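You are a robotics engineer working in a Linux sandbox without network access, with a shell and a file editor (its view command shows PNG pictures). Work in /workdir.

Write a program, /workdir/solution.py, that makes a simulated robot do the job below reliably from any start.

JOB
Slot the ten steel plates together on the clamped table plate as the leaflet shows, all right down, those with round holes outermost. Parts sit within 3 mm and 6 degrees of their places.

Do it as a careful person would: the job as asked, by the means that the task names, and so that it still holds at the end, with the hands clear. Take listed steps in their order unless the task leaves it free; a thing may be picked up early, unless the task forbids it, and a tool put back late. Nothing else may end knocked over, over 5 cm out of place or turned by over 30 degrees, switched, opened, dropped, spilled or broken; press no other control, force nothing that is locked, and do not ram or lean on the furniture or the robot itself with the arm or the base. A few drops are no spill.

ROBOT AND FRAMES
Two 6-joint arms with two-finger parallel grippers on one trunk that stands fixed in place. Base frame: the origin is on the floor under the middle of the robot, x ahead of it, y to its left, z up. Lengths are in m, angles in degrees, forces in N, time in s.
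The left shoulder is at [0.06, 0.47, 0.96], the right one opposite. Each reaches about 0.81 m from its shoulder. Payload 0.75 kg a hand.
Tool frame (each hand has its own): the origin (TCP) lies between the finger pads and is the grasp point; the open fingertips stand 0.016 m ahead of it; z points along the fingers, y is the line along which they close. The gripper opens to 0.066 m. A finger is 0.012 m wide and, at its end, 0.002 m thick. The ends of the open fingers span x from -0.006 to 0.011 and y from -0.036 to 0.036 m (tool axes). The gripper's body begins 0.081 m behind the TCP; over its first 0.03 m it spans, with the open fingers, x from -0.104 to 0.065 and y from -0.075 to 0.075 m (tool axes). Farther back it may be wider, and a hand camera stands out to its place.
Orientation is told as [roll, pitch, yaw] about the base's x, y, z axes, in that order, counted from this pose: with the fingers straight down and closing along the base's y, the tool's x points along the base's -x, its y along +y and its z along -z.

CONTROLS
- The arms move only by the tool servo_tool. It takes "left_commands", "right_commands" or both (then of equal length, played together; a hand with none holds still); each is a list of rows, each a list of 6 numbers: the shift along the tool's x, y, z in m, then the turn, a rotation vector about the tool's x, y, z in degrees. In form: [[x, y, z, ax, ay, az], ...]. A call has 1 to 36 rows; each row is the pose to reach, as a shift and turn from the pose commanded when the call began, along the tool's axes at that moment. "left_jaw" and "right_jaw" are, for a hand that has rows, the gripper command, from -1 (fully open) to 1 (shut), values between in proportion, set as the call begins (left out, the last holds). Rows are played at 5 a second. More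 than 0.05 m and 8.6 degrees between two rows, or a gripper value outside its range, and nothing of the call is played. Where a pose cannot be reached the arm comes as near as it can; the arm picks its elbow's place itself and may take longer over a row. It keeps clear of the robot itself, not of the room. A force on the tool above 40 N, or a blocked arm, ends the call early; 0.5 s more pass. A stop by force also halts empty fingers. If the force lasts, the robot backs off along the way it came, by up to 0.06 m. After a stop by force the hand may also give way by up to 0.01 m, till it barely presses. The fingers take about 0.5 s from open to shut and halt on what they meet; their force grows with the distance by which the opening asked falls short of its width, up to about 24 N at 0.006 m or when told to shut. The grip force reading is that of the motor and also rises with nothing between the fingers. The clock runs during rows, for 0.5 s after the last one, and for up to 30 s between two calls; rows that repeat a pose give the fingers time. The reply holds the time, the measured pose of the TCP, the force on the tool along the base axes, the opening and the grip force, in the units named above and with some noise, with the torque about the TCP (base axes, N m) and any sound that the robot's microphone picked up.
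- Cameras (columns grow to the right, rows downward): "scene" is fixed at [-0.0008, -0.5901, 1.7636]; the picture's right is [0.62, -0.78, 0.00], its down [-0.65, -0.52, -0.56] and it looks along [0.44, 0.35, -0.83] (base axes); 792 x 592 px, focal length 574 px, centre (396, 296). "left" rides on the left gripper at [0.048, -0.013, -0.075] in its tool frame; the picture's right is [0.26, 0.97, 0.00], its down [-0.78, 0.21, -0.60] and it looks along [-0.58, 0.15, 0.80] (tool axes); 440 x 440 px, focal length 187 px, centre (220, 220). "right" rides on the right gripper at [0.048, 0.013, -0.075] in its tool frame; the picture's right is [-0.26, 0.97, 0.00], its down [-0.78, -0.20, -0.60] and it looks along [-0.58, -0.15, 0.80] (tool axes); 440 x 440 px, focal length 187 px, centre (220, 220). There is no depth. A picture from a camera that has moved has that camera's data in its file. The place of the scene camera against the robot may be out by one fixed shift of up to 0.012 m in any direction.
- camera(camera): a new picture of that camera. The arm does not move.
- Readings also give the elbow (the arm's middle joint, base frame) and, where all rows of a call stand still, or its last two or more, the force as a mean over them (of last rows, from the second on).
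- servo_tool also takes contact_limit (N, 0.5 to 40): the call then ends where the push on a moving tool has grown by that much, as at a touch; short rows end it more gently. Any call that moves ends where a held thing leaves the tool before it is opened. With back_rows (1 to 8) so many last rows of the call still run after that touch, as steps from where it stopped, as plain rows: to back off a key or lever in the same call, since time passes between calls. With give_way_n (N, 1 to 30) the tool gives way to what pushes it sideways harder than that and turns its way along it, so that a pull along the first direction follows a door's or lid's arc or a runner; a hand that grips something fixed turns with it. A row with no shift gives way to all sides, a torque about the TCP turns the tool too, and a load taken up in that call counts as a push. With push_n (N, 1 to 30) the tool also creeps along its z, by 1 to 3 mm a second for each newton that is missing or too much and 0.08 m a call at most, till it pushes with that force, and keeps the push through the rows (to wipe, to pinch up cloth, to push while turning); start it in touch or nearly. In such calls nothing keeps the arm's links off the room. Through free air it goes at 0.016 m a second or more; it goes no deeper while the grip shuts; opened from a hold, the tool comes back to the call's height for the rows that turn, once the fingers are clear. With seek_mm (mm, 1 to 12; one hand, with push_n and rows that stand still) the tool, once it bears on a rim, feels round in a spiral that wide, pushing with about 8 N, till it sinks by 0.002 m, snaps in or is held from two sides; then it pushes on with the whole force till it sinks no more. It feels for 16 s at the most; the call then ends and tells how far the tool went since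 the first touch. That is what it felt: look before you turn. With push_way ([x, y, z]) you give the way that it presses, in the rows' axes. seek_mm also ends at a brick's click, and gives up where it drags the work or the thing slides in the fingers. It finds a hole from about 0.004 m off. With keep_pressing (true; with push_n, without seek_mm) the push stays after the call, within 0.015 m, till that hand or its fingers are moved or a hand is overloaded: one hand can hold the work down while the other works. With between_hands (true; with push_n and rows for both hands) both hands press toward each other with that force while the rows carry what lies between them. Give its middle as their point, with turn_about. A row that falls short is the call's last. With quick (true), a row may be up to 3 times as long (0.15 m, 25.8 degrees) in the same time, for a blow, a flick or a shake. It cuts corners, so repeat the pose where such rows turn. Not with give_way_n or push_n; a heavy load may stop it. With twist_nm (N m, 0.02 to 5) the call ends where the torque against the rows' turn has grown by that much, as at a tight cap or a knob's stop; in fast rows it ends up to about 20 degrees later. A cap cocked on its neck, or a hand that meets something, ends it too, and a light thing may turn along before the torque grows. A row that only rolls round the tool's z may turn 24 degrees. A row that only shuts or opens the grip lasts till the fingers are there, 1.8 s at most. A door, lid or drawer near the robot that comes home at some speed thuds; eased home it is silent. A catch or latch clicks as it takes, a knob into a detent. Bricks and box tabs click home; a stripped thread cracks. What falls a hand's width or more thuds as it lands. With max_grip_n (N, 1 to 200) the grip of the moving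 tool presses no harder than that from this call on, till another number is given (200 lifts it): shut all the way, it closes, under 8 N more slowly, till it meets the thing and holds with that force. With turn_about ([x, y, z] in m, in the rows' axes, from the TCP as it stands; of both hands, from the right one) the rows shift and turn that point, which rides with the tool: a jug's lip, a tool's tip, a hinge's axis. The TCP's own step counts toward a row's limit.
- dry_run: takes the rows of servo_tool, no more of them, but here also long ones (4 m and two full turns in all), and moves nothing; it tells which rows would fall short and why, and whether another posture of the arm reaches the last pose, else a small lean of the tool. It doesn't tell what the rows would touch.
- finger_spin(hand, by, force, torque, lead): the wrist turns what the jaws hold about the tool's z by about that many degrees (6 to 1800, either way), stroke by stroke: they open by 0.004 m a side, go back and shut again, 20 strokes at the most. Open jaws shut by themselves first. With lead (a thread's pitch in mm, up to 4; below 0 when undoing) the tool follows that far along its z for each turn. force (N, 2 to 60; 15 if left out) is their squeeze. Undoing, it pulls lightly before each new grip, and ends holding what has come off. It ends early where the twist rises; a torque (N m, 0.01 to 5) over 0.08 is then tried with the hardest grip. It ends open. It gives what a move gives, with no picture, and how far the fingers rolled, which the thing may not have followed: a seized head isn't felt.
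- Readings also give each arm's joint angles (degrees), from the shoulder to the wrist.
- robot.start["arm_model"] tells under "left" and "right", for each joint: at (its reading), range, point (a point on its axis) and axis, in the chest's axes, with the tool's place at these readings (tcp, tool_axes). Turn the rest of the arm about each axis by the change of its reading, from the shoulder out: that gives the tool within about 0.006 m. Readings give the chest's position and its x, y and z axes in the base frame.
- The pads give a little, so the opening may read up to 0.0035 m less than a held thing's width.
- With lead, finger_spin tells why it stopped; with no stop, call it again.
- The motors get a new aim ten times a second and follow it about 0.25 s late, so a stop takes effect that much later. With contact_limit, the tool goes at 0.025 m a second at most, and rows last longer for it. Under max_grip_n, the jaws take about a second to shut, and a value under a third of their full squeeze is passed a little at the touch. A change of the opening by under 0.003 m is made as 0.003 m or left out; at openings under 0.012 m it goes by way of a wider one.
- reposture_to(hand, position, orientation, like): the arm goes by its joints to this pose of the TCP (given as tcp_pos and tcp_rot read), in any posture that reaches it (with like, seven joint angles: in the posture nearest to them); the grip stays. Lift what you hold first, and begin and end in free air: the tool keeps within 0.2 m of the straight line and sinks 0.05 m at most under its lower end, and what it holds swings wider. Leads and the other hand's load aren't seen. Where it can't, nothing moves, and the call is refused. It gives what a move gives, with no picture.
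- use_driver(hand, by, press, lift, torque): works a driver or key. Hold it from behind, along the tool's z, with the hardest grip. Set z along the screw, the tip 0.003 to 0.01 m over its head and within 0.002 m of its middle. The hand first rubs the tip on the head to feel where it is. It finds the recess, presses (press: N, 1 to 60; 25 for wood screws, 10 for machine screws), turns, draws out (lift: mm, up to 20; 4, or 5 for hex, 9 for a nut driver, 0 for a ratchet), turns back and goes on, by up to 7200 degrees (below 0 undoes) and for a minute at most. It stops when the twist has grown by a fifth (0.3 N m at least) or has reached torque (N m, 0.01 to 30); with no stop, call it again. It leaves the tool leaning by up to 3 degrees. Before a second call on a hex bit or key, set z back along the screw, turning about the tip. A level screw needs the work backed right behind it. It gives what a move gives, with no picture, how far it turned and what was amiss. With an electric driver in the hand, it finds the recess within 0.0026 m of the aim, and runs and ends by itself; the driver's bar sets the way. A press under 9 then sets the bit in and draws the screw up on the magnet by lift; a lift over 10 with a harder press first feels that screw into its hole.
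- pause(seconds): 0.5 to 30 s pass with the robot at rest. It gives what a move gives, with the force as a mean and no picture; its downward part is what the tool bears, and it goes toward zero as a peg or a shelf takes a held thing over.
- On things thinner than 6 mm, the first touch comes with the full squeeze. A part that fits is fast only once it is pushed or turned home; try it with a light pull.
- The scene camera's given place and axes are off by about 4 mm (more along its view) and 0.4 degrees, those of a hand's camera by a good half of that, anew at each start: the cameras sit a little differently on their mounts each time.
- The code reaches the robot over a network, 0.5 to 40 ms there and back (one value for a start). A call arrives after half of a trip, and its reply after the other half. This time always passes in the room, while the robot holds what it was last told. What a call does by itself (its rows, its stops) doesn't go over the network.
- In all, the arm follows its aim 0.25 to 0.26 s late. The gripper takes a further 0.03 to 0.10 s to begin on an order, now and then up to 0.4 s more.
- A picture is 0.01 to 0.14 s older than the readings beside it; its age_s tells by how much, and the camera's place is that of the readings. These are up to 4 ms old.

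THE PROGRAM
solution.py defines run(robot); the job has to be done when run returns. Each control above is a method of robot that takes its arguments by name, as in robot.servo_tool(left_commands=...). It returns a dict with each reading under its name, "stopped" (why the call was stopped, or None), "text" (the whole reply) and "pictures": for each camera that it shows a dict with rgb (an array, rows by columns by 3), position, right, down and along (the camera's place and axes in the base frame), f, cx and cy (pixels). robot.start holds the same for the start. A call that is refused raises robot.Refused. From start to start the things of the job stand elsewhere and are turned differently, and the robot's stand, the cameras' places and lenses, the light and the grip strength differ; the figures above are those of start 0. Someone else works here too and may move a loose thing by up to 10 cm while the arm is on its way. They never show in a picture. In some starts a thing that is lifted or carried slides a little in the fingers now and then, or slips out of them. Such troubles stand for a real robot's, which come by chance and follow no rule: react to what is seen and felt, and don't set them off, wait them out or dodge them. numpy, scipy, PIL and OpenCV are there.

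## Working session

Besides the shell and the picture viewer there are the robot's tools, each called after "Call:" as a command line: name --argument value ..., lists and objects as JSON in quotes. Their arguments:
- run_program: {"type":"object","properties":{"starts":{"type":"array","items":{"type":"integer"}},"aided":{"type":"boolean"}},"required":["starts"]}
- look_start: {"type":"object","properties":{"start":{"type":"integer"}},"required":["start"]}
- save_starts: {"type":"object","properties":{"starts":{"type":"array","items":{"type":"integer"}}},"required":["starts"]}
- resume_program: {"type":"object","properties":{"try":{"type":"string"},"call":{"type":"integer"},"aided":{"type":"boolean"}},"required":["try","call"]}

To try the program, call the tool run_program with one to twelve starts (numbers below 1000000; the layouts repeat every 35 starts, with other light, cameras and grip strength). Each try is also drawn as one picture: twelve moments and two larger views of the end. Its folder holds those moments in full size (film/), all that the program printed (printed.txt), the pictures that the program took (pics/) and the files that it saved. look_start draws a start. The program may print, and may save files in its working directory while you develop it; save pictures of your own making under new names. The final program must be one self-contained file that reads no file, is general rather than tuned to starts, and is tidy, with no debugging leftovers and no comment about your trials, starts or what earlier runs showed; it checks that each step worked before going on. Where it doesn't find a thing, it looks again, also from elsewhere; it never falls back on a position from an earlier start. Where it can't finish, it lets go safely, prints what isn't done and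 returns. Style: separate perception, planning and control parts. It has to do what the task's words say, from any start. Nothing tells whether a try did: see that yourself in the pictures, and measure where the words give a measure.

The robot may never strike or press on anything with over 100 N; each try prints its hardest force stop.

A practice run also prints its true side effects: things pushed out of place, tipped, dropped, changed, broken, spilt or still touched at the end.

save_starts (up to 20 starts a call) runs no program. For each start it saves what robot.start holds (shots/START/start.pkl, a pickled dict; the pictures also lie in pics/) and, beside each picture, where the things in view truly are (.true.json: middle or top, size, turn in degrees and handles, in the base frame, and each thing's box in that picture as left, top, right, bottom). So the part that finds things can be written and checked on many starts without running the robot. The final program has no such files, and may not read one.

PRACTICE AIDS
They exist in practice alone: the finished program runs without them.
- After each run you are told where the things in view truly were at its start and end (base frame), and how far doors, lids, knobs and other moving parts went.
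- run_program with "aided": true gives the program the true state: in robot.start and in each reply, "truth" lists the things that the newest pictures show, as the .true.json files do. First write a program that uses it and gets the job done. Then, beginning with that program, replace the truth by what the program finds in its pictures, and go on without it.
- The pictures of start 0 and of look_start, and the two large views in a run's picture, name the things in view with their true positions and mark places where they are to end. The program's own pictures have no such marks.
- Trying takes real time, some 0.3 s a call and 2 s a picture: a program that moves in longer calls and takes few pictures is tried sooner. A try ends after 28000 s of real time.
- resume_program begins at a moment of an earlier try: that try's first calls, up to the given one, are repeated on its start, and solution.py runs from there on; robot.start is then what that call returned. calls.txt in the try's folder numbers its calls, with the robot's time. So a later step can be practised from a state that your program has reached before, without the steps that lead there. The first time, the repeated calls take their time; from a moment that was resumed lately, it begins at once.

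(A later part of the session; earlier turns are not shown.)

```bash
cd /workdir && cat src/e_plan.py; cat dbg_run.py inj_plan.py inj7.py inj8.py inj_resume.py inj_stop.py inj_stop2.py
```

```text
# ======================================================================================
# Planning: grips, tilts and places. A hand leans along the plate, toward its shoulder
# ======================================================================================
UP = np.array([0.0, 0.0, 1.0])
GRIP_DEPTH, FORK = 0.004, 0.013


def skin(corners, step):
    """Points all over the surface of a convex solid."""
    points = []
    for a, b, c in corners[ConvexHull(corners).simplices]:
        count = int(max(np.linalg.norm(b - a), np.linalg.norm(c - a)) / step) + 1
        points += [a + ((b - a) * i + (c - a) * j) / count for i in range(count + 1) for j in range(count + 1 - i)]
    points = np.array(points)
    return points[np.unique(np.round(points / step), axis=0, return_index=True)[1]]


FINGER_SKIN = skin(FINGER, 0.003)
BODY_SKIN = np.vstack([skin(piece, 0.008) for piece in GRIPPER_BODY])


def gripper_skin(tool, width):
    return apply(tool, np.vstack([(FINGER_SKIN + (0, width / 2, 0)) * (1, side, 1) for side in (-1, 1)] + [BODY_SKIN]))


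def clearance(points, plates):
    """How far the points stay from the plates."""
    gaps = [np.abs(apply(inverse(plate.world), points) - (0, 0, HEIGHT / 2)) - (plate.length / 2, THICK / 2, HEIGHT / 2)
            for plate in plates]
    return min([np.linalg.norm(np.maximum(gap, 0), axis=1).min() for gap in gaps] + [1.0])


def leaning(lean):
    """The tool leaning in a plate's plane, its camera on the upper side."""
    return turn('y', lean) @ turn('z', 180 * (lean < 0)) @ FINGERS_DOWN


def grip_pose(offset, lean, tilt=0, depth=GRIP_DEPTH):
    """The tool on a plate's top edge."""
    return turn('x', tilt) @ shift(offset, 0, HEIGHT - depth) @ leaning(lean)


def way_to(arm, place):
    """Toward which end of a plate the arm's shoulder lies: 1 or -1."""
    return np.sign(apply(inverse(place), arm.kinematics.shoulder)[0])


def side_to(arm, place):
    """On which face's side of a plate, stood upright, the arm's shoulder lies: 1 or -1."""
    return np.sign(apply(inverse(righted(place)), arm.kinematics.shoulder)[1])


def least_tilt(arm, tool_at, start=0, bend=BENT):
    """The least tilt at which the arm reaches tool_at(tilt)."""
    for tilt in np.arange(start, 45, 0.5):
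        if arm.reaches(tool_at(tilt), bend):
            return tilt
    raise Trouble('a place is out of the %s arm\'s reach' % arm.hand)


def braced_tilt(arm, tool_at):
    """The tilt at which the arm reaches tool_at(tilt) with its shoulder as it stands."""
    shoulder, low, high = arm.angles[1], -35.0, 40.0
    for _ in range(16):
        tilt = (low + high) / 2
        low, high = (tilt, high) if arm.bends(tool_at(tilt))[0] > shoulder else (low, tilt)
    return high


def wrist_pose(arm, tool_at, wanted):
    """The pose tool_at(*values) nearest to the wanted values that leaves the shoulder and the elbow as they stand."""
    values = np.array(wanted, float)
    for _ in range(5):
        here = arm.bends(tool_at(*values))
        slopes = np.array([arm.bends(tool_at(*(values + step))) - here for step in np.eye(len(values))]).T
        values += np.linalg.lstsq(slopes, arm.angles[[SHOULDER, ELBOW]] - here, rcond=None)[0]
    return tool_at(*values)


def tilting(arm, place, pivot=0.0):
    """A function that gives a plate's place tilted toward the arm's shoulder, about a line at the pivot's height."""
    side = side_to(arm, place)
    return lambda tilt: place @ shift(z=pivot) @ turn('x', -side * tilt) @ shift(z=-pivot)


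def in_reach(arm, place, grip, start=0, bend=BENT, pivot=0.0):
    """The place of a plate held by this grip, tilted as far as the reach calls for."""
    tilted = tilting(arm, place, pivot)
    return tilted(least_tilt(arm, lambda tilt: tilted(tilt) @ grip, start, bend))


def choose_grip(arm, place, offset, leans):
    """The first lean, and the least tilt away from the shoulder, that lift a plate without wringing the wrist."""
    def room(choice):
        grip = grip_pose(offset, *choice)
        tools = [in_reach(arm, shift(z=height) @ righted(place), grip) @ grip for height in (0, 0.09)]
        return min(0, *(arm.wrist_room(tool, 73) for tool in tools))

    return max([(np.sign(offset) * lean, side_to(arm, place) * tilt) for tilt in (0, 3, 5) for lean in leans], key=room)


def edge_grip(arm, plate, offset, leans, gap, others):
    """A grip, if any, astride the long edges of a fallen plate with this gap under it. The frame is its upright one.

    Where there is room, the hand takes up half of the plate's slant, so that the high edge does not ride up the finger.
    """
    upright, tilts = plate.upright, [tilt for tilt in range(0, 17, 4) if HEIGHT * tilt * DEG <= gap]
    for slant, (tilt, lean) in product((plate.slant / 2, 0), sorted(product(tilts, leans), key=sum)):
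        slanted = shift(z=HEIGHT / 2) @ turn('x', -slant) @ shift(z=-HEIGHT / 2)
        grip = slanted @ grip_pose(offset, way_to(arm, upright) * lean, depth=min(0.014 + gap, 0.019))
        tool = tilting(arm, upright, HEIGHT / 2)(tilt) @ grip
        if arm.at_ease(tool, STRETCHED) and all(clearance(gripper_skin(tool, span), others) for span in (HEIGHT, 0.06)):
            return grip
    return None


# Routes for dragging a fallen plate: ahead of the table plate and to the arm's side of it, its near end's heading.
# A long one ends on the near clamp or, from behind those that stand, beside the table plate.
HAULS = {LONG: [[(-0.068, 0.020, 110), (-0.081, 0.074, 120)], [(0.060, 0.170, 90), (0.042, 0.265, 95)]],
         SHORT: [[(-0.050, 0.085, 160)]]}


def near_ends(arm, table, plate):
    """Where along a fallen plate to take it by its end near the arm. Clear of the clamps and the rack comes first."""
    def room(end):
        aside = abs(apply(inverse(table) @ plate.world, (end, 0, HEIGHT / 2))[1])
        return min(abs(aside - CLAMPS_ASIDE), abs(aside - RACK_BAR_ASIDE), 0.024)

    ends = way_to(arm, plate.world) * (plate.length / 2 - np.array([0.02, 0.009, 0.035, 0.048]))
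    return sorted(ends, key=room, reverse=True)


def haul_route(arm, table, plate, others):
    """The places through which a plate can be dragged until its middle is in reach, unless the others bar the way."""
    way, middle = way_to(arm, plate.world), apply(inverse(table) @ plate.world, MIDDLE)
    along = (inverse(table) @ plate.world)[:2, 0] * way
    lying = turn('z', -np.arctan2(along[1], along[0]) / DEG) @ shift(*-middle[:2]) @ inverse(table) @ plate.world
    for route in HAULS[plate.length]:
        places = [table @ shift(ahead, arm.side * aside) @ turn('z', arm.side * heading) @ lying
                  for ahead, aside, heading in route]
        passed = [heeled(between(a, b, share), way * plate.length / 2, 8)
                  for a, b in zip([plate.world] + places, places) for share in (0.4, 0.7, 1)]
        if all(clearance(apply(place, plate.shape.points) + UP * THICK, others) for place in passed):
            return places
    return None


def heeled(place, end, degrees):
    """A lying plate's place with one end (its x) raised while the other stays down."""
    heel, axis = apply(place, (-end, 0, HEIGHT / 2)), np.cross(np.sign(end) * place[:3, 0], UP)
    return change(np.r_[heel, axis * degrees * DEG]) @ pose(-heel) @ place


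def unpropped(plate, share, height):
    """A propped-up plate's place beside its prop, at a height, with this share of its slant taken out."""
    lowered = plate.world @ shift(z=plate.low_edge) @ turn('x', share * plate.slant) @ shift(z=-plate.low_edge)
    return pose(0.012 * plate.downhill + height * UP) @ lowered


def drawn_in(arm, place, degrees):
    """A lying plate's place in the hand, swung about the wrist: broadside to the shoulder, then so far toward it."""
    wrist = apply(arm.tool, arm.kinematics.wrist)
    along, across, _ = apply(inverse(righted(place)), arm.kinematics.shoulder)
    spun = turn('z', -np.arctan(along / across) / DEG) @ pose(-wrist) @ place
    return change(np.r_[wrist, spun[:3, 0] * np.sign(across) * degrees * DEG]) @ spun


def turned_like(arm, place, wanted):
    """A held plate's place once the wrist alone has turned it as in the wanted place."""
    wrist = apply(arm.tool, arm.kinematics.wrist)
    return pose(wrist, wanted[:3, :3] @ place[:3, :3].T) @ pose(-wrist) @ place


def seats_in_order(table):
    """The places with the length of their plate and whether it is holed, in the leaflet's order."""
    long = [table @ shift(x) @ turn('z', 90) for x in LONG_SEATS]
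    short = [table @ shift(0, y) for y in SHORT_SEATS]
    return ([(long[k], LONG, k in (0, 3)) for k in (2, 1, 3, 0)]
            + [(short[k], SHORT, k in (0, 5)) for k in (1, 4, 3, 2, 0, 5)])


def station_on(table):
    """Where a short plate can hang across the long ones, between their slots, in reach of both hands."""
    return table @ shift(z=HEIGHT / 2)


def offer_place(table, seat):
    """Where one hand holds a plate up for the other: over the table plate's near side, parallel to its seat."""
    return pose(apply(table, (-0.07, 0, 0.14)), seat[:3, :3])


def aloft(arm, place):
    """A plate that lies as in this place, but high in front of the arm, where it can be turned any way."""
    return pose(arm.kinematics.shoulder + (0.41, -0.25 * arm.side, 0.03), place[:3, :3]) @ shift(z=-HEIGHT / 2)


def perched(seat, tilt, across, height):
    """A long plate tilted toward the seat's y, with the low edge of its tabs at this place over the slots."""
    return seat @ shift(0, across, height) @ turn('x', -tilt) @ shift(0, -THICK / 2, TAB_DEPTH)


TAB_EDGES = np.array([(x, THICK / 2, -TAB_DEPTH) for x in (-TAB_AT, TAB_AT)])


def tab_edges(place, seat):
    """Where the low edges of a long plate's two tabs lie in the seat's frame."""
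    return apply(inverse(seat) @ place, TAB_EDGES)


def standing(place, seat):
    """Where a long plate that rests tilted on the table plate comes to stand when it is pushed upright."""
    edges = tab_edges(place, seat)
    run = edges[1] - edges[0]
    return perched(seat @ shift(*edges.mean(0)[:2]) @ turn('z', np.arctan2(run[1], run[0]) / DEG), 0, 0, 0)


def fork_tip(place, offset, lean, across, depth):
    """The place for the tip of the finger on a plate's y side, that far from the plate's middle and below its top."""
    return place @ shift(offset - 0.016 * np.sin(lean * DEG), across, HEIGHT - depth)


def fork_pose(arm, tip, lean, pads):
    """The tool with a finger at this tip. Its lean and tilt and the tip's place along the plate (mm) give way."""
    def tool_at(lean, tilt, along=0):
        finger = tip @ turn('x', -tilt) @ shift(along / 1000, -FORK / 2) @ leaning(lean)
        return finger @ shift(z=-0.016) @ inverse(pads)

    return wrist_pose(arm, tool_at, (lean, braced_tilt(arm, lambda tilt: tool_at(lean, tilt)), 0))


def watching(target, heading, pitch, distance):
    """A tool pose from which the hand's camera sees a point past the open fingers."""
    return pose(target) @ turn('z', heading) @ turn('y', -pitch) @ FINGERS_DOWN @ shift(-0.015, 0, -distance)


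def watch_pose(arm, seat, tool, plate):
    """A near pose for this arm to see a plate's face from, all the way from the other hand's tool pose to its seat."""
    target = apply(seat, (-0.02 * np.sign(inverse(plate.local)[0, 3]), 0, HEIGHT / 2))
    normal = seat[:3, 1] * np.sign(seat[:3, 1] @ (target - arm.kinematics.shoulder))
    face = np.arctan2(normal[1], normal[0]) / DEG
    aside = np.sign(np.cross(normal, target - arm.kinematics.shoulder)[2])
    busy = np.vstack([gripper_skin(tool, 0.03)[::3], apply(tool @ plate.local, plate.shape.points[::20])])
    busy = cKDTree(np.vstack([busy, busy - UP * 0.04, busy - UP * 0.08]))

    def clear(watcher):
        return busy.query(gripper_skin(watcher, OPEN)[::3], distance_upper_bound=0.1)[0].min() > 0.04

    for distance in np.arange(0.13, 0.35, 0.02):
        for swerve, pitch in ((25, 40), (35, 35), (10, 45), (35, 45), (45, 45)):
            watcher = watching(target, face + aside * swerve, pitch, distance)
            if arm.at_ease(watcher) and clear(watcher):
                return watcher
    raise Trouble('no place for the %s hand to watch from' % arm.hand)


def rest_pose(arm):
    """In front of the arm's shoulder, out of the other hand's way."""
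    return pose(arm.kinematics.shoulder + (0.34, -0.17 * arm.side, 0.04)) @ turn('z', -30 * arm.side) @ FINGERS_DOWN


def aside_pose(arm):
    """Out of the scene camera's way."""
    return pose(arm.kinematics.shoulder + (0.23, 0.24 * arm.side, 0.11)) @ turn('z', 45 * arm.side) @ FINGERS_DOWN


# Where to look for plates: ahead of the table plate and to the arm's side of it, heading inward, pitch
FIRST_LOOKS = [(0, 0.09, 0, 20), (0, 0.24, 0, 38), (0, 0.33, 55, 35), (0, 0.27, -40, 32)]
FURTHER_LOOKS = [[(0, 0.28, 25, 25), (0, 0.36, 75, 40), (-0.03, 0.3, -55, 30)],
                 [(-0.12, 0.1, 0, 15), (-0.1, 0.3, 0, 15), (0, 0.46, 0, 25), (0.06, 0.3, 10, 35)]]


def survey_poses(arm, table, looks):
    tools = [watching(table[:3, 3] + (ahead, arm.side * aside, 0.03), -arm.side * heading, pitch, 0.19)
             for ahead, aside, heading, pitch in looks]
    return [tool for tool in tools if arm.at_ease(tool)]


def overlook_pose(arm, table):
    """A pose from which the hand's camera sees the grid from the arm's own side."""
    return watching(table[:3, 3] + (0, arm.side * 0.06, 0.03), -arm.side * 50, 28, 0.17)

import pickle,time
np.set_printoptions(suppress=True,linewidth=200,precision=2)
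LOG=open('log.txt','w')
def say(*a):
    import builtins; builtins.print(*a,file=LOG,flush=True)
def print(*a):
    import builtins; say('PRINT',*a); builtins.print(*a)
def fmt(d): return np.round(d*np.r_[[1000]*3,[1/DEG]*3],1)
def wdiff(a,b): return np.r_[b[:3,3]-a[:3,3],Rotation.from_matrix(b[:3,:3]@a[:3,:3].T).as_rotvec()]
COUNT=[0]; SEAT=[]; DATA=[]; REC=[]
_look=Sight.look
def look(s,arms,plate=None,*a,**kw):
    t0=time.time(); r=_look(s,arms,plate,*a,**kw); n=COUNT[0]; COUNT[0]+=1
    txt='#%d c%d '%(n,len(REC[0].calls))+('DROPPED VIEW ' if len(s.views)<len(arms) else '')
    for v in s.views:
        h=v.frame.parent; a=[a for a in arms if s.hands[a] is h][0]
        txt+=' %s surprise %s sup %.2f'%(a.hand[0],fmt(wdiff(h.expected,h.local)),support([v],[p for p in s.parts if p is not plate],s.parts))
        cv2.imwrite('f%03d_%s.jpg'%(n,a.hand),draw_fit(v,s.parts,s.parts)[...,::-1],[1,92])
    if plate and s.views:
        txt+='\n      plate moved %s sup %s'%(fmt(difference(plate.expected,plate.local)),np.array([support([v],[plate],s.parts) for v in s.views]))
        if SEAT: txt+=' off %s'%fmt(difference(SEAT[0],plate.world))+(' tabs %s'%(tab_edges(plate.world,SEAT[0])[:,1:]*1000).round(1).tolist() if plate.length==LONG else '')
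        try:
            W=pose((0.58,0.005,0.754))@inverse(s.table.world)@plate.world; c=apply(W,(0,0,0.022 if plate.length==LONG else 0.025))
            t=min([t for t in TRUTH if 'centre' in t and ('long' if plate.length==LONG else 'short') in t['name']],key=lambda t:np.linalg.norm(c-t['centre']))
            txt+=' ERR %s yaw %.1f tilt %.1f/%s'%(((c-t['centre'])*1000).round(1),(np.arctan2(W[1,0],W[0,0])/DEG-t['yaw']+90)%180-90,np.arccos(W[2,2])/DEG,t['tilt'])
        except Exception: pass
    say(txt); return r
Sight.look=look
_move=Arm.move
def move(a,*T,**kw):
    _move(a,*T,**kw); say('   go',a.hand[0],fmt(wdiff(T[-1],a.tool)),'q',np.degrees(a.angles).round(0),'F',a.reply[a.hand+'_wrist_force'],'w',a.width)
Arm.move=move
_track=Arm.track
def track(a,path,loads,braced,**kw):
    q0=a.angles; way=_track(a,path,loads,braced,**kw); q=a.angles
    DATA.append(dict(hand=a.hand,q0=q0,q=q,goal=path[-1],cmd=a.kinematics.solve(a.command,q)[0],way=way,loads=loads,path=path,braced=braced,bias=a.lag_bias.copy(),F=a.reply[a.hand+'_wrist_force']))
    return way
Arm.track=track
def traced(cls,name):
    f=getattr(cls,name)
    def g(*a,**k):
        if name in('place_long','place_short'): SEAT[:]=[a[2]]; say('=== plate',a[1].world[:3,3],'to',a[2][:3,3],'call',len(REC[0].calls))
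        else: say('>',name,'c%d'%len(REC[0].calls))
        if name in('park','slot_in'): SEAT[:]=[a[1]]
        return f(*a,**k)
    setattr(cls,name,g)
for n in 'reach_for close_on carry let_go withdraw set_down drag_in shift_grip slide_home creep stand_up slot_in park pass_level align push_down put_back retreat haul pick_up turn_over offer take_over lay_back'.split(): traced(Hand,n)
for n in 'place_long place_short straighten find_plates check take_stock'.split(): traced(Job,n)
_complete=Survey.complete
def complete(v):
    r=_complete(v); say('SURVEY',r,'table',fmt(difference(pose((0.58,0.005,0.754)),v.sight.table.world)))
    for p in v.sight.loose:
        h=p.holed; W=pose((0.58,0.005,0.754))@inverse(v.sight.table.world)@p.world
        say('   ',p.length,h,'' if p.likely else 'STRAY',(W[:3,3]*1000).round(1),'yaw %.1f holes %.2f'%(np.arctan2(W[1,0],W[0,0])/DEG,v.holes(p)),np.array([support([w],[p],v.sight.parts) for w in v.views])); p.set_holed(h)
    return r
Survey.complete=complete
_examine=Sight.examine
def examine(s,p):
    _examine(s,p); d=difference(p.seat,p.local)
    if np.abs(d).max()>1e-6: say('   FAULT',p.seat[:3,3],fmt(d))
Sight.examine=examine
_nudge=Arm.nudge
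def nudge(a,T):
    _nudge(a,T); say('     nudge',fmt(wdiff(T,a.tool)),'F',a.reply[a.hand+'_wrist_force'])
Arm.nudge=nudge
TRUTH=[]
class Recorder:
    def __init__(s,robot): s.robot=robot; s.start=robot.start; s.Refused=robot.Refused; s.calls=[]
    def __getattr__(s,name):
        f=getattr(s.robot,name)
        def g(**kw):
            r=f(**kw); keep={k:v for k,v in r.items() if k not in('pictures','text','truth')}
            if name=='camera': keep['pictures']={k:dict(p,rgb=cv2.imencode('.png',np.ascontiguousarray(p['rgb']))[1]) for k,p in r['pictures'].items()}
            s.calls.append((name,kw,keep))
            if r.get('truth'): TRUTH[:]=r['truth'] if isinstance(r['truth'],list) else r['truth'].get('things',[])
            if r.get('stopped'): say('   STOPPED call',len(s.calls),r['text'][:400])
            return r
        return g
_run=run
def run(robot):
    robot=Recorder(robot); REC.append(robot); t0=time.time()
    try: _run(robot)
    except Exception as e:
        import traceback; say(traceback.format_exc()); print(repr(e))
    say('real time %.0f'%(time.time()-t0))
    pickle.dump(GL,open('glances.pkl','wb'))
    for k in range(0,len(robot.calls),200): pickle.dump((robot.start,robot.calls[k:k+200]),open('replay%d.pkl'%(k//200),'wb'))
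    pickle.dump(DATA,open('data.pkl','wb'))
_glance=Sight.glance
def glance(s,arm,plate,*a):
    b=plate.local; _glance(s,arm,plate,*a); n=COUNT[0]; COUNT[0]+=1; pad=pose(apply(inverse(b),PAD))
    say('#%d c%d GLANCE %s sup %.2f'%(n,len(REC[0].calls),fmt(difference(b@pad,plate.local@pad)),support(s.views,[plate],s.parts)))
    cv2.imwrite('f%03d_%s.jpg'%(n,arm.hand),draw_fit(s.views[0],[plate],s.parts)[...,::-1],[1,92])
    GL.append(dict(call=len(REC[0].calls),hand=arm.hand,before=b,after=plate.local,length=plate.length,holed=plate.holed,camera=s.cameras[arm].local,n=len(a),picture=REC[0].calls[-1][2]['pictures'][arm.hand],width=arm.width))
Sight.glance=glance; GL=[]
PLAN={(0.325, 0.1419, 1.0483, 0.4081, -0.2367, 1.0284): {0: 1, 'stop': 1, 'at': (0.58, -0.415)}, (0.2803, 0.0742, 1.073, 0.3084, -0.1753, 1.085): {0: 1, 'stop': 1, 'at': (0.58, -0.415)}, (0.3423, 0.0908, 1.0447, 0.3605, -0.2127, 1.0155): {0: 1, 'stop': 1, 'at': (0.58, -0.415)}, (0.2766, 0.0869, 1.0775, 0.3059, -0.7391, 1.0386): {0: -1, 'stop': 1, 'at': (0.58, -0.185)}, (0.2807, 0.072, 1.059, 0.3043, -0.7378, 0.9818): {0: 1, 'stop': 1, 'at': (0.502, 0.31)}, (0.3344, 0.1174, 1.0176, 0.3784, -0.2474, 1.027): {0: 1, 'stop': 1, 'at': (0.502, 0.31)}}
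# injected drops over the table; the case is chosen by the start's tcps (see PLAN): n:(height,across,tilt)
ONCE={}
def case(h):
    return min(PLAN.items(),key=lambda e:np.linalg.norm(np.array(e[0])-np.r_[h.sight.robot.start['left_tcp_pos'],h.sight.robot.start['right_tcp_pos']]))[1]
def drop(h):
    say('INJECT drop',h.place[:3,3],tilt_of(h.place)); h.arm.set_jaw(0.013); h.arm.set_jaw(0); raise Trouble('injected drop')
_sd=Hand.set_down
def sd(h,spot,across,bend):
    n=len(h.sight.slotted); c=case(h)
    if isinstance(c.get(n),tuple) and n not in ONCE:
        ONCE[n]=1; h.descend(lambda t: perched(spot,t,c[n][1],c[n][0]),c[n][2],bend); drop(h)
    _sd(h,spot,across,bend)
Hand.set_down=sd
_pl=Hand.pass_level
def pl(h,place,level,tol):
    n=len(h.sight.slotted); c=case(h)
    if isinstance(c.get(n),tuple) and n not in ONCE:
        ONCE[n]=1; p=shift(z=h.sight.table.world[2,3]+c[n][0]-place[2,3],y=c[n][1])@righted(place); h.bring(in_reach(h.arm,p,h.grip,c[n][2])); drop(h)
    _pl(h,place,level,tol)
Hand.pass_level=pl
_open=Job.open_seats.fget
Job.open_seats=property(lambda j: _open(j) if len(j.done)<case(j.hands[0])['stop'] else [])
_cl=Hand.check_lift
def cl(h,start):
    _cl(h,start); n=len(h.sight.slotted); c=case(h)
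    if isinstance(c.get(n),int) and n not in ONCE and not h.plate.parked:
        ONCE[n]=1; w=c[n]*side_to(h.arm,start); say('INJECT topple',n,c[n]); plate=h.plate
        base=shift(z=0.030)@h.origin@shift(y=w*0.007)
        if plate.length==LONG and not h.arm.can_raise(h.loads()): h.steer(tilting(h.arm,base@shift(y=w*0.001,z=0.004)),touching=True)
        else: h.bring(in_reach(h.arm,base@turn('x',-w*7),h.grip),speed=0.03,touching=True)
        say('   tilt',tilt_of(h.place))
        h.sight.update_hands(); plate.attach(None); h.plate=None; h.arm.set_jaw(OPEN); h.arm.loads=[]
        h.rise(plate.world,0.05,speed=0.08)
        raise Trouble('injected drop')
Hand.check_lift=cl
_ca=Hand.carry
def ca(h,place,*a):
    n=len(h.sight.slotted); c=case(h)
    if isinstance(c.get(n),float) and n not in ONCE and h.span==THICK:
        ONCE[n]=1; _ca(h,between(h.origin,place,c[n]),*[x*c[n] for x in a[:1]]); drop(h)
    _ca(h,place,*a)
Hand.carry=ca
_ca2=Hand.carry
def ca2(h,place,*a):
    n=len(h.sight.slotted); c=case(h)
    if isinstance(c.get(n),list) and n not in ONCE and h.span==THICK:
        ONCE[n]=1; x,y,z,tilt,yaw=c[n]
        if x is None:
            p=shift(z=z)@h.origin; h.bring(in_reach(h.arm,p,h.grip),speed=0.04,touching=True)
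            e=h.plate.length*0.37*y; p=p@shift(e)@turn('z',yaw)@shift(-e)@turn('x',tilt); h.bring(in_reach(h.arm,p,h.grip),speed=0.02); h.bring(in_reach(h.arm,p,h.grip),speed=0.02)
        else:
            p=pose(apply(h.sight.table.world,(x-0.58,y-0.005,z-0.754)),h.origin[:3,:3])@turn('z',yaw)
            _ca2(h,p); h.bring(in_reach(h.arm,p@turn('x',tilt),h.grip),speed=0.05)
        drop(h)
    _ca2(h,place,*a)
Hand.carry=ca2
traced(Hand,'lay_flat'); traced(Hand,'scoop')
def take_over(h): raise SystemError('handed over')
Hand.take_over=take_over
_next=Job.next_plate; FIRST=[]
def next_plate(j,length,holed):
    if FIRST:
        p=max([p for p in j.sight.loose if p.length==length],key=lambda p:(p.fallen and p.likely,p.fallen))
        say('NEXT',p.world[:3,3],tilt_of(p.world),p.likely,j.sight.propped(p))
        if not p.fallen: raise SystemError('none fallen')
        p.set_holed(FIRST[0]); return p
    at=case(j.hands[0])['at']; p=min(j.sight.loose,key=lambda p:np.linalg.norm(p.world[:2,3]-at)); FIRST.append(p.holed); return p
Job.next_plate=next_plate
def do(j):
    j.find_table(); j.find_plates()
    L=LONG if case(j.hands[0])['at'][1]>0 else SHORT
    j.seats=[s for s in seats_in_order(j.sight.table.world) if s[1]==L]
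    j.fill_next()
Job.do=do
ARM_MODEL={'left': {'at': [51.78, 16.46, 0.0, 77.24, 0.03, 87.04, 51.68], 'range': [[-175.0, 175.0], [-104.0, 70.0], [0.0, 0.0], [2.0, 178.0], [-175.0, 175.0], [-105.0, 126.0], [-175.0, 175.0]], 'point': [[0.06, 0.47, -0.048], [0.06, 0.47, 0.0], [0.06, 0.47, 0.0], [0.1479, 0.3583, 0.2708], [0.2714, 0.2016, 0.2579], [0.3332, 0.1232, 0.2514], [0.3323, 0.1242, 0.1467]], 'axis': [[0.0, 0.0, -1.0], [0.7856, 0.6187, 0.0], [0.0, 0.0, 0.0], [0.7856, 0.6187, 0.0], [-0.6175, 0.784, 0.0646], [0.7856, 0.6188, -0.0005], [0.0084, -0.0099, 0.9999]], 'slides': [False, False, False, False, False, False, False], 'tcp': [0.3316, 0.1251, 0.0517], 'tool_axes': [[-1.0, 0.0008, 0.0076], [0.0009, 1.0, 0.0099], [-0.0076, 0.0099, -0.9999]]}, 'right': {'at': [-47.55, 2.33, 0.0, 90.96, -0.01, 88.83, -47.6], 'range': [[-175.0, 175.0], [-104.0, 70.0], [0.0, 0.0], [2.0, 178.0], [-175.0, 175.0], [-105.0, 126.0], [-175.0, 175.0]], 'point': [[0.06, -0.47, -0.0481], [0.06, -0.47, 0.0], [0.06, -0.47, 0.0], [0.1084, -0.5229, 0.2973], [0.2432, -0.6702, 0.2858], [0.3106, -0.7439, 0.2801], [0.308, -0.741, 0.1754]], 'axis': [[0.0, 0.0, 1.0], [0.7378, 0.675, 0.0], [0.0, 0.0, 0.0], [0.7378, 0.675, 0.0], [0.6739, -0.7366, -0.0574], [0.7378, 0.675, -0.0001], [-0.025, 0.0272, -0.9993]], 'slides': [False, False, False, False, False, False, False], 'tcp': [0.3057, -0.7385, 0.0805], 'tool_axes': [[-0.9997, -0.0004, 0.0242], [0.0002, 0.9996, 0.0272], [-0.0242, 0.0272, -0.9993]]}}

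_init=Job.__init__
def init(j,robot):
    robot.start=dict(robot.start); say('start keys',list(robot.start)); robot.start.setdefault('arm_model',ARM_MODEL)
    pics={}
    for c in ('left','right','scene'): pics.update(robot.camera(camera=c)['pictures'])
    robot.start['pictures']=pics; _init(j,robot)
Job.__init__=init
STOP=[4]
def do(j):
    s=j.sight; s.table=Frame(pose((0.58,0.005,0.754)),shape=TABLE_SHAPE); seats=seats_in_order(s.table.world)
    things=[t for t in TRUTH if 'centre' in t and ('long' in t['name'] or 'short' in t['name'])]; say([(t['name'],t['centre'],t['tilt']) for t in things])
    for seat,length,holed in seats:
        if any(np.linalg.norm(apply(seat,MIDDLE)-t['centre'])<0.006 for t in things):
            p=Plate(seat,length,holed); p.seat=seat; s.plates.append(p); j.done.append(p)
    for t in things:
        if t['tilt']>45:
            L='long' in t['name']; j.upset=[Plate(pose((*t['centre'][:2],0.748))@turn('z',90*L)@shift(y=0.02),LONG if L else SHORT,'holed' in t['name'])]
    s.plates+=[Plate(pose((*t['centre'][:2],0.748))@turn('z',90),LONG) for t in things if 'long' in t['name'] and t['tilt']<9 and t['centre'][1]>0.29]
    j.find_plates(); n=len(j.done)
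    j.seats=seats
    while j.open_seats and len(j.done)<STOP[0]: j.fill_next()
    j.rest()
Job.do=do
STOP[0]=5
def take_stock(j,*a): raise DeadEnd('stop')
Job.take_stock=take_stock
def find_plates(j):
    s=j.sight; j.rest(); j.overlook()
    for t in START_TRUTH:
        if 'short' in t['name']:
            c=t['centre']; W=pose(c)@turn('x',t['tilt'])@shift(z=-HEIGHT/2)
            s.plates.append(Plate(W,SHORT,'holed' in t['name']))
    j.rest(); h=j.hands[1]
    for tool in survey_poses(h.arm,s.table.world,FIRST_LOOKS[1:3]): h.arm.swing(tool); s.look([h.arm])
    j.rest()
Job.find_plates=find_plates
_do=Job.do; START_TRUTH=[]
def do2(j): START_TRUTH[:]=TRUTH; _do(j)
Job.do=do2
def offer(h,place): raise SystemError('picked up')
Hand.offer=offer
traced(Hand,'lay_flat')
_co=Hand.close_on
def co(h,p):
    _co(h,p); h.sight.robot.camera(camera='right'); say('TRUE',[(t['centre'],t['tilt'],t['foot_top_z']) for t in TRUTH if 'short' in t['name'] and t['centre'][1]<-0.4],h.arm.reading[:3,3]*1000,h.arm.width)
Hand.close_on=co
```

```bash
cd /workdir && cat src/d_sight.py | sed -n 1,260p
```

```text
# ======================================================================================
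# Perception: finding the parts, and keeping track of them and of the hands
# ======================================================================================
FAINTLY_SEEN, SEEN, CLEARLY_SEEN = 0.30, 0.36, 0.48


class Plate(Frame):
    def __init__(self, local, length, holed=False):
        super().__init__(local, shape=PLATE_SHAPES[length, holed])
        self.length, self.holed = length, holed
        self.seat, self.parked, self.likely = None, False, True

    def set_holed(self, holed):
        self.holed, self.shape = holed, PLATE_SHAPES[self.length, holed]

    def attach(self, parent):
        world = self.world
        self.parent, self.local = parent, inverse(parent.world) @ world if parent else world

    def face(self, place):
        """Of the plate's two like frames, take the one that is turned least from this place."""
        if self.world[:3, 0] @ place[:3, 0] < 0:
            self.local = self.local @ turn('z', 180)

    @property
    def corners(self):
        return [(x, 0, 0) for x in (-self.length / 2, self.length / 2)]

    @property
    def fallen(self):
        return abs(tilt_of(self.world)) > 45

    @property
    def slant(self):
        """By how many degrees a fallen plate is off level, from edge to edge."""
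        return tilt_of(self.world) % 180 - 90

    @property
    def steep(self):
        return self.fallen and abs(self.slant) > 18

    @property
    def low_edge(self):
        """The z, in its own frame, of a fallen plate's lower edge."""
        return HEIGHT * (self.world[2, 2] < 0)

    @property
    def downhill(self):
        return self.world[:3, 2] * (1, 1, 0) * (1 if self.low_edge else -1)

    @property
    def upright(self):
        """The plate's place, were it stood up about its middle."""
        return righted(self.world, HEIGHT / 2)

    @property
    def down(self):
        """Whether both ends of the plate are right down in its seat."""
        offsets = apply(inverse(self.seat) @ self.world, self.corners) - self.corners
        return np.abs(offsets[:, :2]).max() < 0.0035 and offsets[:, 2].max() < 0.0025

    def overlaps(self, other):
        along, across, _ = np.abs(apply(inverse(other.world) @ self.world, [(0, 0, HEIGHT)])[0])
        return self.fallen == other.fallen and across < 0.015 and along < (self.length + other.length) / 2 - 0.01

    def abreast(self, other):
        """Whether two plates stand side by side, as in one rack."""
        along, _, up = np.abs(apply(inverse(other.world) @ self.world, self.corners)).T
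        return np.abs(along - other.length / 2).max() < 0.012 and up.max() < 0.005

    def matches(self, other):
        return self.length == other.length and np.linalg.norm(self.world[:2, 3] - other.world[:2, 3]) < 0.008


def support(views, parts, solids):
    """How well the views show the parts' edges, from 0 to 1."""
    values = np.concatenate([[]] + [Outline(view, part, solids).support() for view in views for part in parts])
    return values.sum() / (len(values) + 5)


def evidence(views, plate, solids):
    """How much speaks for a plate's being in its place, less what speaks against it."""
    return sum((Outline(view, plate, solids).support() - 0.25).sum() for view in views)


def sweep(view, image, centre, span, cell, step, response):
    """Draw an image onto a level plane, turned step by step, and list the peaks of a response: (value, pose)."""
    camera, size = view.frame.world, int(span / cell)
    lens = np.array([[view.focal, 0, view.centre[0]], [0, view.focal, view.centre[1]], [0, 0, 1]])
    pixels = np.dstack([*np.meshgrid(*map(np.arange, view.size)), np.ones_like(image)])
    rays = pixels @ (camera[:3, :3] @ np.linalg.inv(lens)).T
    usable = (view.hidden == 0) & (rays[..., 2] < -0.35 * np.linalg.norm(rays, axis=2))
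    layers, peaks = np.dstack([image, usable]).astype(np.float32), []
    for yaw in np.arange(0, 180, step):
        plane = pose(centre) @ turn('z', yaw) @ shift(-span / 2, -span / 2)
        warp = lens @ (inverse(camera) @ plane)[:3, [0, 1, 3]] * (cell, cell, 1)
        level = cv2.warpPerspective(layers, warp, (size, size), flags=cv2.WARP_INVERSE_MAP | cv2.INTER_LINEAR)
        values = response(level[..., 0], level[..., 1] > 0.99)
        tops = np.argwhere((values == cv2.dilate(values, np.ones((9, 31)))) & (values > 0.1))
        tops = tops[np.argsort(-values[tuple(tops.T)])[:20]]
        peaks += [(values[row, column], plane @ shift(column * cell, row * cell)) for row, column in tops]
    return peaks


def best_distinct(peaks, alike, count):
    distinct = []
    for _, thing in sorted(peaks, key=lambda peak: -peak[0]):
        if len(distinct) < count and not any(alike(thing, other) for other in distinct):
            distinct.append(thing)
    return distinct


def box_mean(image, cell, width, height):
    return cv2.blur(image.astype(np.float32), (int(width / cell) | 1, int(height / cell) | 1))


def table_candidates(view):
    """Places at which yellow spots lie like the table plate's clamps."""
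    cell = 0.004

    def response(yellow, usable):
        spots = np.maximum(box_mean(yellow, cell, 0.02, 0.02) - box_mean(yellow, cell, 0.05, 0.05), 0)
        spots = cv2.dilate(view.saturate(spots / 3) * (box_mean(usable, cell, 0.05, 0.05) > 0.99), np.ones((3, 3)))
        clamps = np.sort([np.roll(spots, (-round(y / cell), -round(x / cell)), (0, 1)) for x, y in CLAMPS], axis=0)
        return clamps[:3].mean(0) - 2 * np.maximum(box_mean(yellow, cell, 0.14, 0.14), 0)

    yellow = view.image() @ np.float32((0.5, 0.5, -1))
    peaks = [peak for level in np.arange(0.6, 0.95, 0.04)
             for peak in sweep(view, yellow, (0.55, 0, level), 1.1, cell, 3, response)]
    return best_distinct(peaks, lambda a, b: np.linalg.norm(difference(a, b) * (1, 1, 1, 0, 0, 0.1)) < 0.06, 6)


def plate_candidates(view, level):
    """Plates whose top edges would be the thin warm or bright lines in a view."""
    cell, found = 0.002, []
    ahead = view.frame.world[:3, 3] + 0.15 * view.frame.world[:3, 2]
    image = view.image() @ np.float32((2, 0, -1))
    for length in (LONG, SHORT):
        def response(warmth, usable):
            ridge = np.maximum(warmth - np.maximum(np.roll(warmth, 3, 0), np.roll(warmth, -3, 0)), 0)
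            inner = cv2.erode(usable.astype(np.uint8), np.ones((7, 1)))
            ridge = cv2.dilate(view.saturate(ridge / 4) * inner, np.ones((2, 1)))
            end, reach = box_mean(ridge, cell, 0.024, cell), int((length / 2 + 0.018) / cell)
            return box_mean(ridge, cell, length, cell) - 0.4 * (np.roll(end, reach, 1) + np.roll(end, -reach, 1))

        peaks = sweep(view, image, (*ahead[:2], level + HEIGHT), 0.8, cell, 1.5, response)
        plates = [(value, Plate(place @ shift(z=-HEIGHT), length)) for value, place in peaks if value > 0.3]
        found += best_distinct(plates, Plate.overlaps, 9)
    return found


class Sight:
    """What is known of the table plate, the plates and the hands, kept up to date from pictures."""

    def __init__(self, robot, arms):
        self.robot = robot
        self.hands = {arm: Frame(arm.reading) for arm in arms}
        self.cameras = {arm: Frame(inverse(arm.reading) @ camera_pose(robot.start['pictures'][arm.hand]), hand)
                        for arm, hand in self.hands.items()}
        self.table, self.plates, self.slotted, self.views = None, [], [], []

    @property
    def parts(self):
        return [self.table] + self.plates

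    @property
    def loose(self):
        return [plate for plate in self.plates if plate not in self.slotted]

    @property
    def unbraced(self):
        """The long plates that can lean in their slots, since no short one holds them yet."""
        return self.slotted if all(plate.length == LONG for plate in self.slotted) else []

    def besides(self, plate):
        return [other for other in self.plates if other is not plate]

    def over_table(self, place, margin=0.0):
        return (np.abs(difference(self.table.world, place)[:2]) < np.array(TABLE_SIZE[:2]) / 2 + margin).all()

    def over_bar(self, place):
        ahead, aside = difference(self.table.world, place)[:2]
        return abs(ahead) < TABLE_SIZE[0] / 2 + HEIGHT / 2 and abs(aside - RACK_BAR_ASIDE) < 0.016

    def gap_under(self, spot):
        """How far a lying plate is, at this spot, above the table plate or the bench."""
        ground = 0 if self.over_table(spot, HEIGHT / 2) else -TABLE_OVER_BENCH
        return max(difference(self.table.world, spot)[2] - THICK / 2 - ground, 0)

    def propped(self, plate):
        """Whether a fallen plate has one long edge on the ground and the other up on something."""
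        return plate.steep and self.gap_under(plate.world @ shift(z=plate.low_edge)) < 0.003

    def in_the_way(self, plate):
        return plate.fallen and self.over_table(plate.upright, HEIGHT / 2)

    def rules_out(self, plate):
        """Whether a plate like this one would stand in mid-air, or lie inside the table plate or a slotted one."""
        if not plate.fallen:
            return difference(self.table.world, plate.world)[2] > HEIGHT + 0.012
        middle = plate.world @ pose(MIDDLE)
        spine = apply(middle, [(share * plate.length, 0, 0) for share in np.linspace(-0.3, 0.3, 9)])
        inside = [np.abs(apply(inverse(other.world), spine)) < (other.length / 2, 0.015, 0.035)
                  for other in self.slotted]
        sunk = self.over_table(middle) and difference(self.table.world, middle)[2] < -0.001
        return sunk or any(points.all(axis=1).any() for points in inside)

    def update_hands(self):
        for arm, hand in self.hands.items():
            tool, covariance = arm.believed()
            hand.expect(tool, covariance + spread(1.5, 0.6))

    def hand_view(self, arm):
        view = View(self.robot.camera(camera=arm.hand)['pictures'][arm.hand], self.cameras[arm])
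        for other, hand in self.hands.items():
            for piece in fingers(other.width) + ([] if other is arm else GRIPPER_BODY):
                view.hide(apply(hand.world, piece), 6 if other is arm else 4)
        return view

    def scene_view(self):
        picture = self.robot.camera(camera='scene')['pictures']['scene']
        return View(picture, Frame(camera_pose(picture)))

    def find_table(self, view, tilt=0.3):
        """Look for the table plate in a view whose camera may be tilted by so many degrees."""
        found = [(0, None)]
        for place in table_candidates(view):
            table = Frame(place, shape=TABLE_SHAPE)
            table.expect(place, spread((15, 15, 25), (tilt, tilt, 2.5)))
            Fit([view], [table], [table], [table]).search()
            found.append((support([view], [table], [table]), table))
        seen, table = max(found, key=lambda entry: entry[0])
        if seen > 0.45:
            yaw = (np.arctan2(table.local[1, 0], table.local[0, 0]) / DEG + 90) % 180 - 90
            self.table = Frame(pose(table.local[:3, 3]) @ turn('z', yaw), shape=TABLE_SHAPE)
        return self.table

    def register(self, view, hand, parts):
        """Find a hand's true pose from the parts at rest in its picture. A pose far off needs better evidence."""
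        expected, covariance = hand.expected, hand.covariance
        Fit([view], parts, [hand], self.parts).search()
        near, seen = hand.local, support([view], parts, self.parts)
        if seen < CLEARLY_SEEN:
            hand.expect(expected, covariance * 6)
            Fit([view], parts, [hand], self.parts).search()
            if support([view], parts, self.parts) > max(seen + 0.06, CLEARLY_SEEN - 0.04):
                return True
            hand.expect(expected, covariance)
        hand.local = near if seen > FAINTLY_SEEN else expected
        return seen > FAINTLY_SEEN

    def locate(self, plate, covariance, guesses=None):
        """Fit a plate to the last pictures, starting from each guess. A later guess has to do clearly better."""
        found = []
        for guess in guesses or [plate.local]:
            plate.expect(guess, covariance)
            Fit(self.views, [plate], [plate], self.parts).search()
            found.append((evidence(self.views, plate, self.parts) - 2 * bool(found), guess, plate.local))
```

```bash
cd /workdir && ls runs/076_start7 | head -80; sed -n '/INJECT/,$p' runs/076_start7/log.txt | cut -c1-260 | tail -50; cat mont.py
```

```text
calls.txt
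data.pkl
f000_left.jpg
f001_left.jpg
f002_left.jpg
f003_left.jpg
f004_right.jpg
f005_right.jpg
f006_right.jpg
f007_right.jpg
f008_right.jpg
f009_right.jpg
f010_right.jpg
f011_right.jpg
f012_left.jpg
f012_right.jpg
f013_left.jpg
f014_left.jpg
f015_left.jpg
f016_left.jpg
f017_right.jpg
f018_right.jpg
f019_right.jpg
f020_left.jpg
f020_right.jpg
f021_left.jpg
f021_right.jpg
f022_right.jpg
f023_right.jpg
film
film.png
glances.pkl
log.txt
pics
printed.txt
replay0.pkl
solution.py
#14 c48  l surprise [-2.1 -0.1 -0.6 -0.1 -0.5 -0.1] sup 0.61
#15 c50  l surprise [1.  0.2 0.2 0.2 0.2 0.1] sup 0.64
#16 c52  l surprise [-0.1 -0.1 -0.2  0.  -0.2 -0. ] sup 0.64
#17 c55  r surprise [ 0.4 -2.8  0.9  0.2  0.4  0.3] sup 0.65
#18 c57  r surprise [ 0.7 -4.2  1.2  0.5  0.   0. ] sup 0.58
#19 c59  r surprise [-0.4 -1.1 -0.6  0.2  0.1  0.3] sup 0.57
SURVEY False table [ 1.6 -5.7 -7.   0.   0.  -0.3]
    0.27 False  [501.7 310.1 748.1] yaw 90.0 holes 0.04 [0.59 0.61 0.57 0.55 0.   0.   0.  ]
    0.27 True  [553.8 310.1 748.1] yaw 90.0 holes 0.86 [0.66 0.68 0.68 0.69 0.   0.   0.  ]
    0.27 True  [605.8 310.1 748.1] yaw 90.0 holes 0.84 [0.69 0.71 0.67 0.65 0.   0.   0.  ]
    0.27 False  [657.6 310.3 747.9] yaw 90.0 holes 0.07 [0.45 0.4  0.5  0.49 0.   0.   0.  ]
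    0.17 False  [ 579.4 -322.5  748.8] yaw -0.2 holes 0.10 [0.   0.   0.   0.   0.55 0.56 0.51]
    0.17 True  [ 579.4 -276.7  748.8] yaw -0.1 holes 0.64 [0.   0.   0.   0.   0.58 0.68 0.58]
    0.17 True  [ 579.5 -368.4  748.5] yaw -0.2 holes 0.63 [0.   0.   0.   0.   0.54 0.66 0.51]
    0.17 False  [ 579.7 -185.   748.4] yaw -180.0 holes 0.17 [0.44 0.   0.   0.   0.57 0.48 0.59]
    0.17 False  [ 579.6 -230.9  748.5] yaw -0.1 holes 0.04 [0.   0.   0.   0.   0.72 0.43 0.52]
    0.17 False STRAY [ 745.  -471.4  739.1] yaw -0.1 holes 0.05 [0.   0.   0.   0.   0.21 0.66 0.19]
SURVEY True table [ 1.6 -5.7 -7.   0.   0.  -0.3]
    0.27 True  [553.8 310.1 748.1] yaw 90.0 holes 0.85 [0.67 0.68 0.68 0.68 0.   0.   0.  ]
    0.27 True  [605.8 310.1 748. ] yaw 90.0 holes 0.84 [0.66 0.7  0.67 0.65 0.   0.   0.  ]
    0.27 False  [501.7 310.1 748. ] yaw 90.0 holes 0.04 [0.59 0.61 0.56 0.55 0.   0.   0.  ]
    0.27 False  [657.6 310.3 747.9] yaw 90.0 holes 0.07 [0.45 0.39 0.5  0.49 0.   0.   0.  ]
    0.17 True  [ 579.4 -276.6  748.9] yaw -0.1 holes 0.64 [0.   0.   0.   0.   0.59 0.67 0.59]
    0.17 True  [ 579.4 -368.2  748.8] yaw -0.2 holes 0.62 [0.   0.   0.   0.   0.54 0.66 0.51]
    0.17 False  [ 579.3 -322.4  749. ] yaw -0.2 holes 0.10 [0.   0.   0.   0.   0.55 0.56 0.51]
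    0.17 False  [ 579.7 -185.   748.4] yaw -179.9 holes 0.20 [0.44 0.   0.   0.   0.55 0.48 0.59]
    0.17 False  [ 579.5 -230.9  748.6] yaw -0.1 holes 0.05 [0.   0.   0.   0.   0.73 0.43 0.52]
    0.17 False  [ 584.9 -435.8  742.9] yaw -4.0 holes 0.01 [0.   0.   0.   0.   0.4  0.44 0.32]
#20 c64  l surprise [ 0.4  0.1  0.5 -0.1 -0.   0. ] sup 0.66 r surprise [-0.2  0.5 -0.3  0.2 -0.2  0.1] sup 0.63
> straighten c64
#21 c66  l surprise [ 0.1  0.   0.1 -0.   0.  -0. ] sup 0.66 r surprise [ 1.5  1.7 -0.6  0.2 -0.4  0. ] sup 0.63
> retreat c66
> retreat c67
NEXT [ 0.58 -0.44  0.74] -87.51102022535335 True False
=== plate [ 0.58 -0.44  0.74] to [ 0.58 -0.08  0.75] call 68
> pick_up c68
> reach_for c68
   go r [-0.5  0.  -0.1  0.2 -0.1  0.3] q [ 0. 47. 67.  0. 68.  7.] F [3.9, 0.2, 3.6] w 0.066
#22 c70  r surprise [-0.4 -2.  -0.6 -0.  -0.3  0.1] sup 0.41
      plate moved [ 0.5 -0.3 -0.5 -0.1  0.  -0. ] sup [0.7] off [   4.5 -365.3  -10.8   -4.1 -122.5  127.8] ERR [-1.2  0.8  2.3] yaw 0.0 tilt 87.6/90
   go r [ 4.3 -2.5 15.  -0.4 -1.2 -0.3] q [ 1. 48. 67. -0. 67.  8.] F [-17.6, -0.4, 17.5] w 0.066
#23 c72  r surprise [-1.  -0.2  0.2  0.1 -0.1 -0. ] sup 0.54
      plate moved [-0.2  0.   0.1 -0.1  0.1 -0.1] sup [0.74] off [   4.7 -365.3  -10.8   -4.1 -122.5  127.6] ERR [-1.   0.7  2.2] yaw -0.1 tilt 87.7/90
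   go r [10.7 -2.4 35.1 -0.4 -3.  -0.2] q [ 1. 48. 66. -1. 66.  8.] F [-22.2, -0.7, 31.0] w 0.066
PRINT Giving up, since something bars the way to a fallen plate
> retreat c73
> retreat c73
   go r [-0.6  0.1 -1.1  0.1 -0.   0.3] q [ 1. 41. 60. -0. 80.  8.] F [-1.8, 0.5, -5.3] w 0.066
PRINT Not done: 10 plates are not slotted in, and 0 are not right down.
real time 615
import sys
from PIL import Image, ImageDraw
def mont(files,out,cols=2,scale=2,rot=False):
    ims=[]
    for f in files:
        im=Image.open(f).convert('RGB') if isinstance(f,str) else Image.fromarray(f)
        if rot and im.size[0]==im.size[1]: im=im.rotate(180)
        im=im.resize((int(im.size[0]*scale),int(im.size[1]*scale)),Image.BICUBIC)
        if isinstance(f,str): ImageDraw.Draw(im).text((3,3),f.split('/')[-1],fill=(255,0,255))
        ims.append(im)
    w=max(i.size[0] for i in ims); h=max(i.size[1] for i in ims); rows=(len(ims)+cols-1)//cols
    M=Image.new('RGB',(w*cols,h*rows))
    for k,i in enumerate(ims): M.paste(i,((k%cols)*w,(k//cols)*h))
    M.save(out)
if __name__=='__main__':
    mont(sys.argv[4:],sys.argv[1],int(sys.argv[2]),float(sys.argv[3]),True)
```

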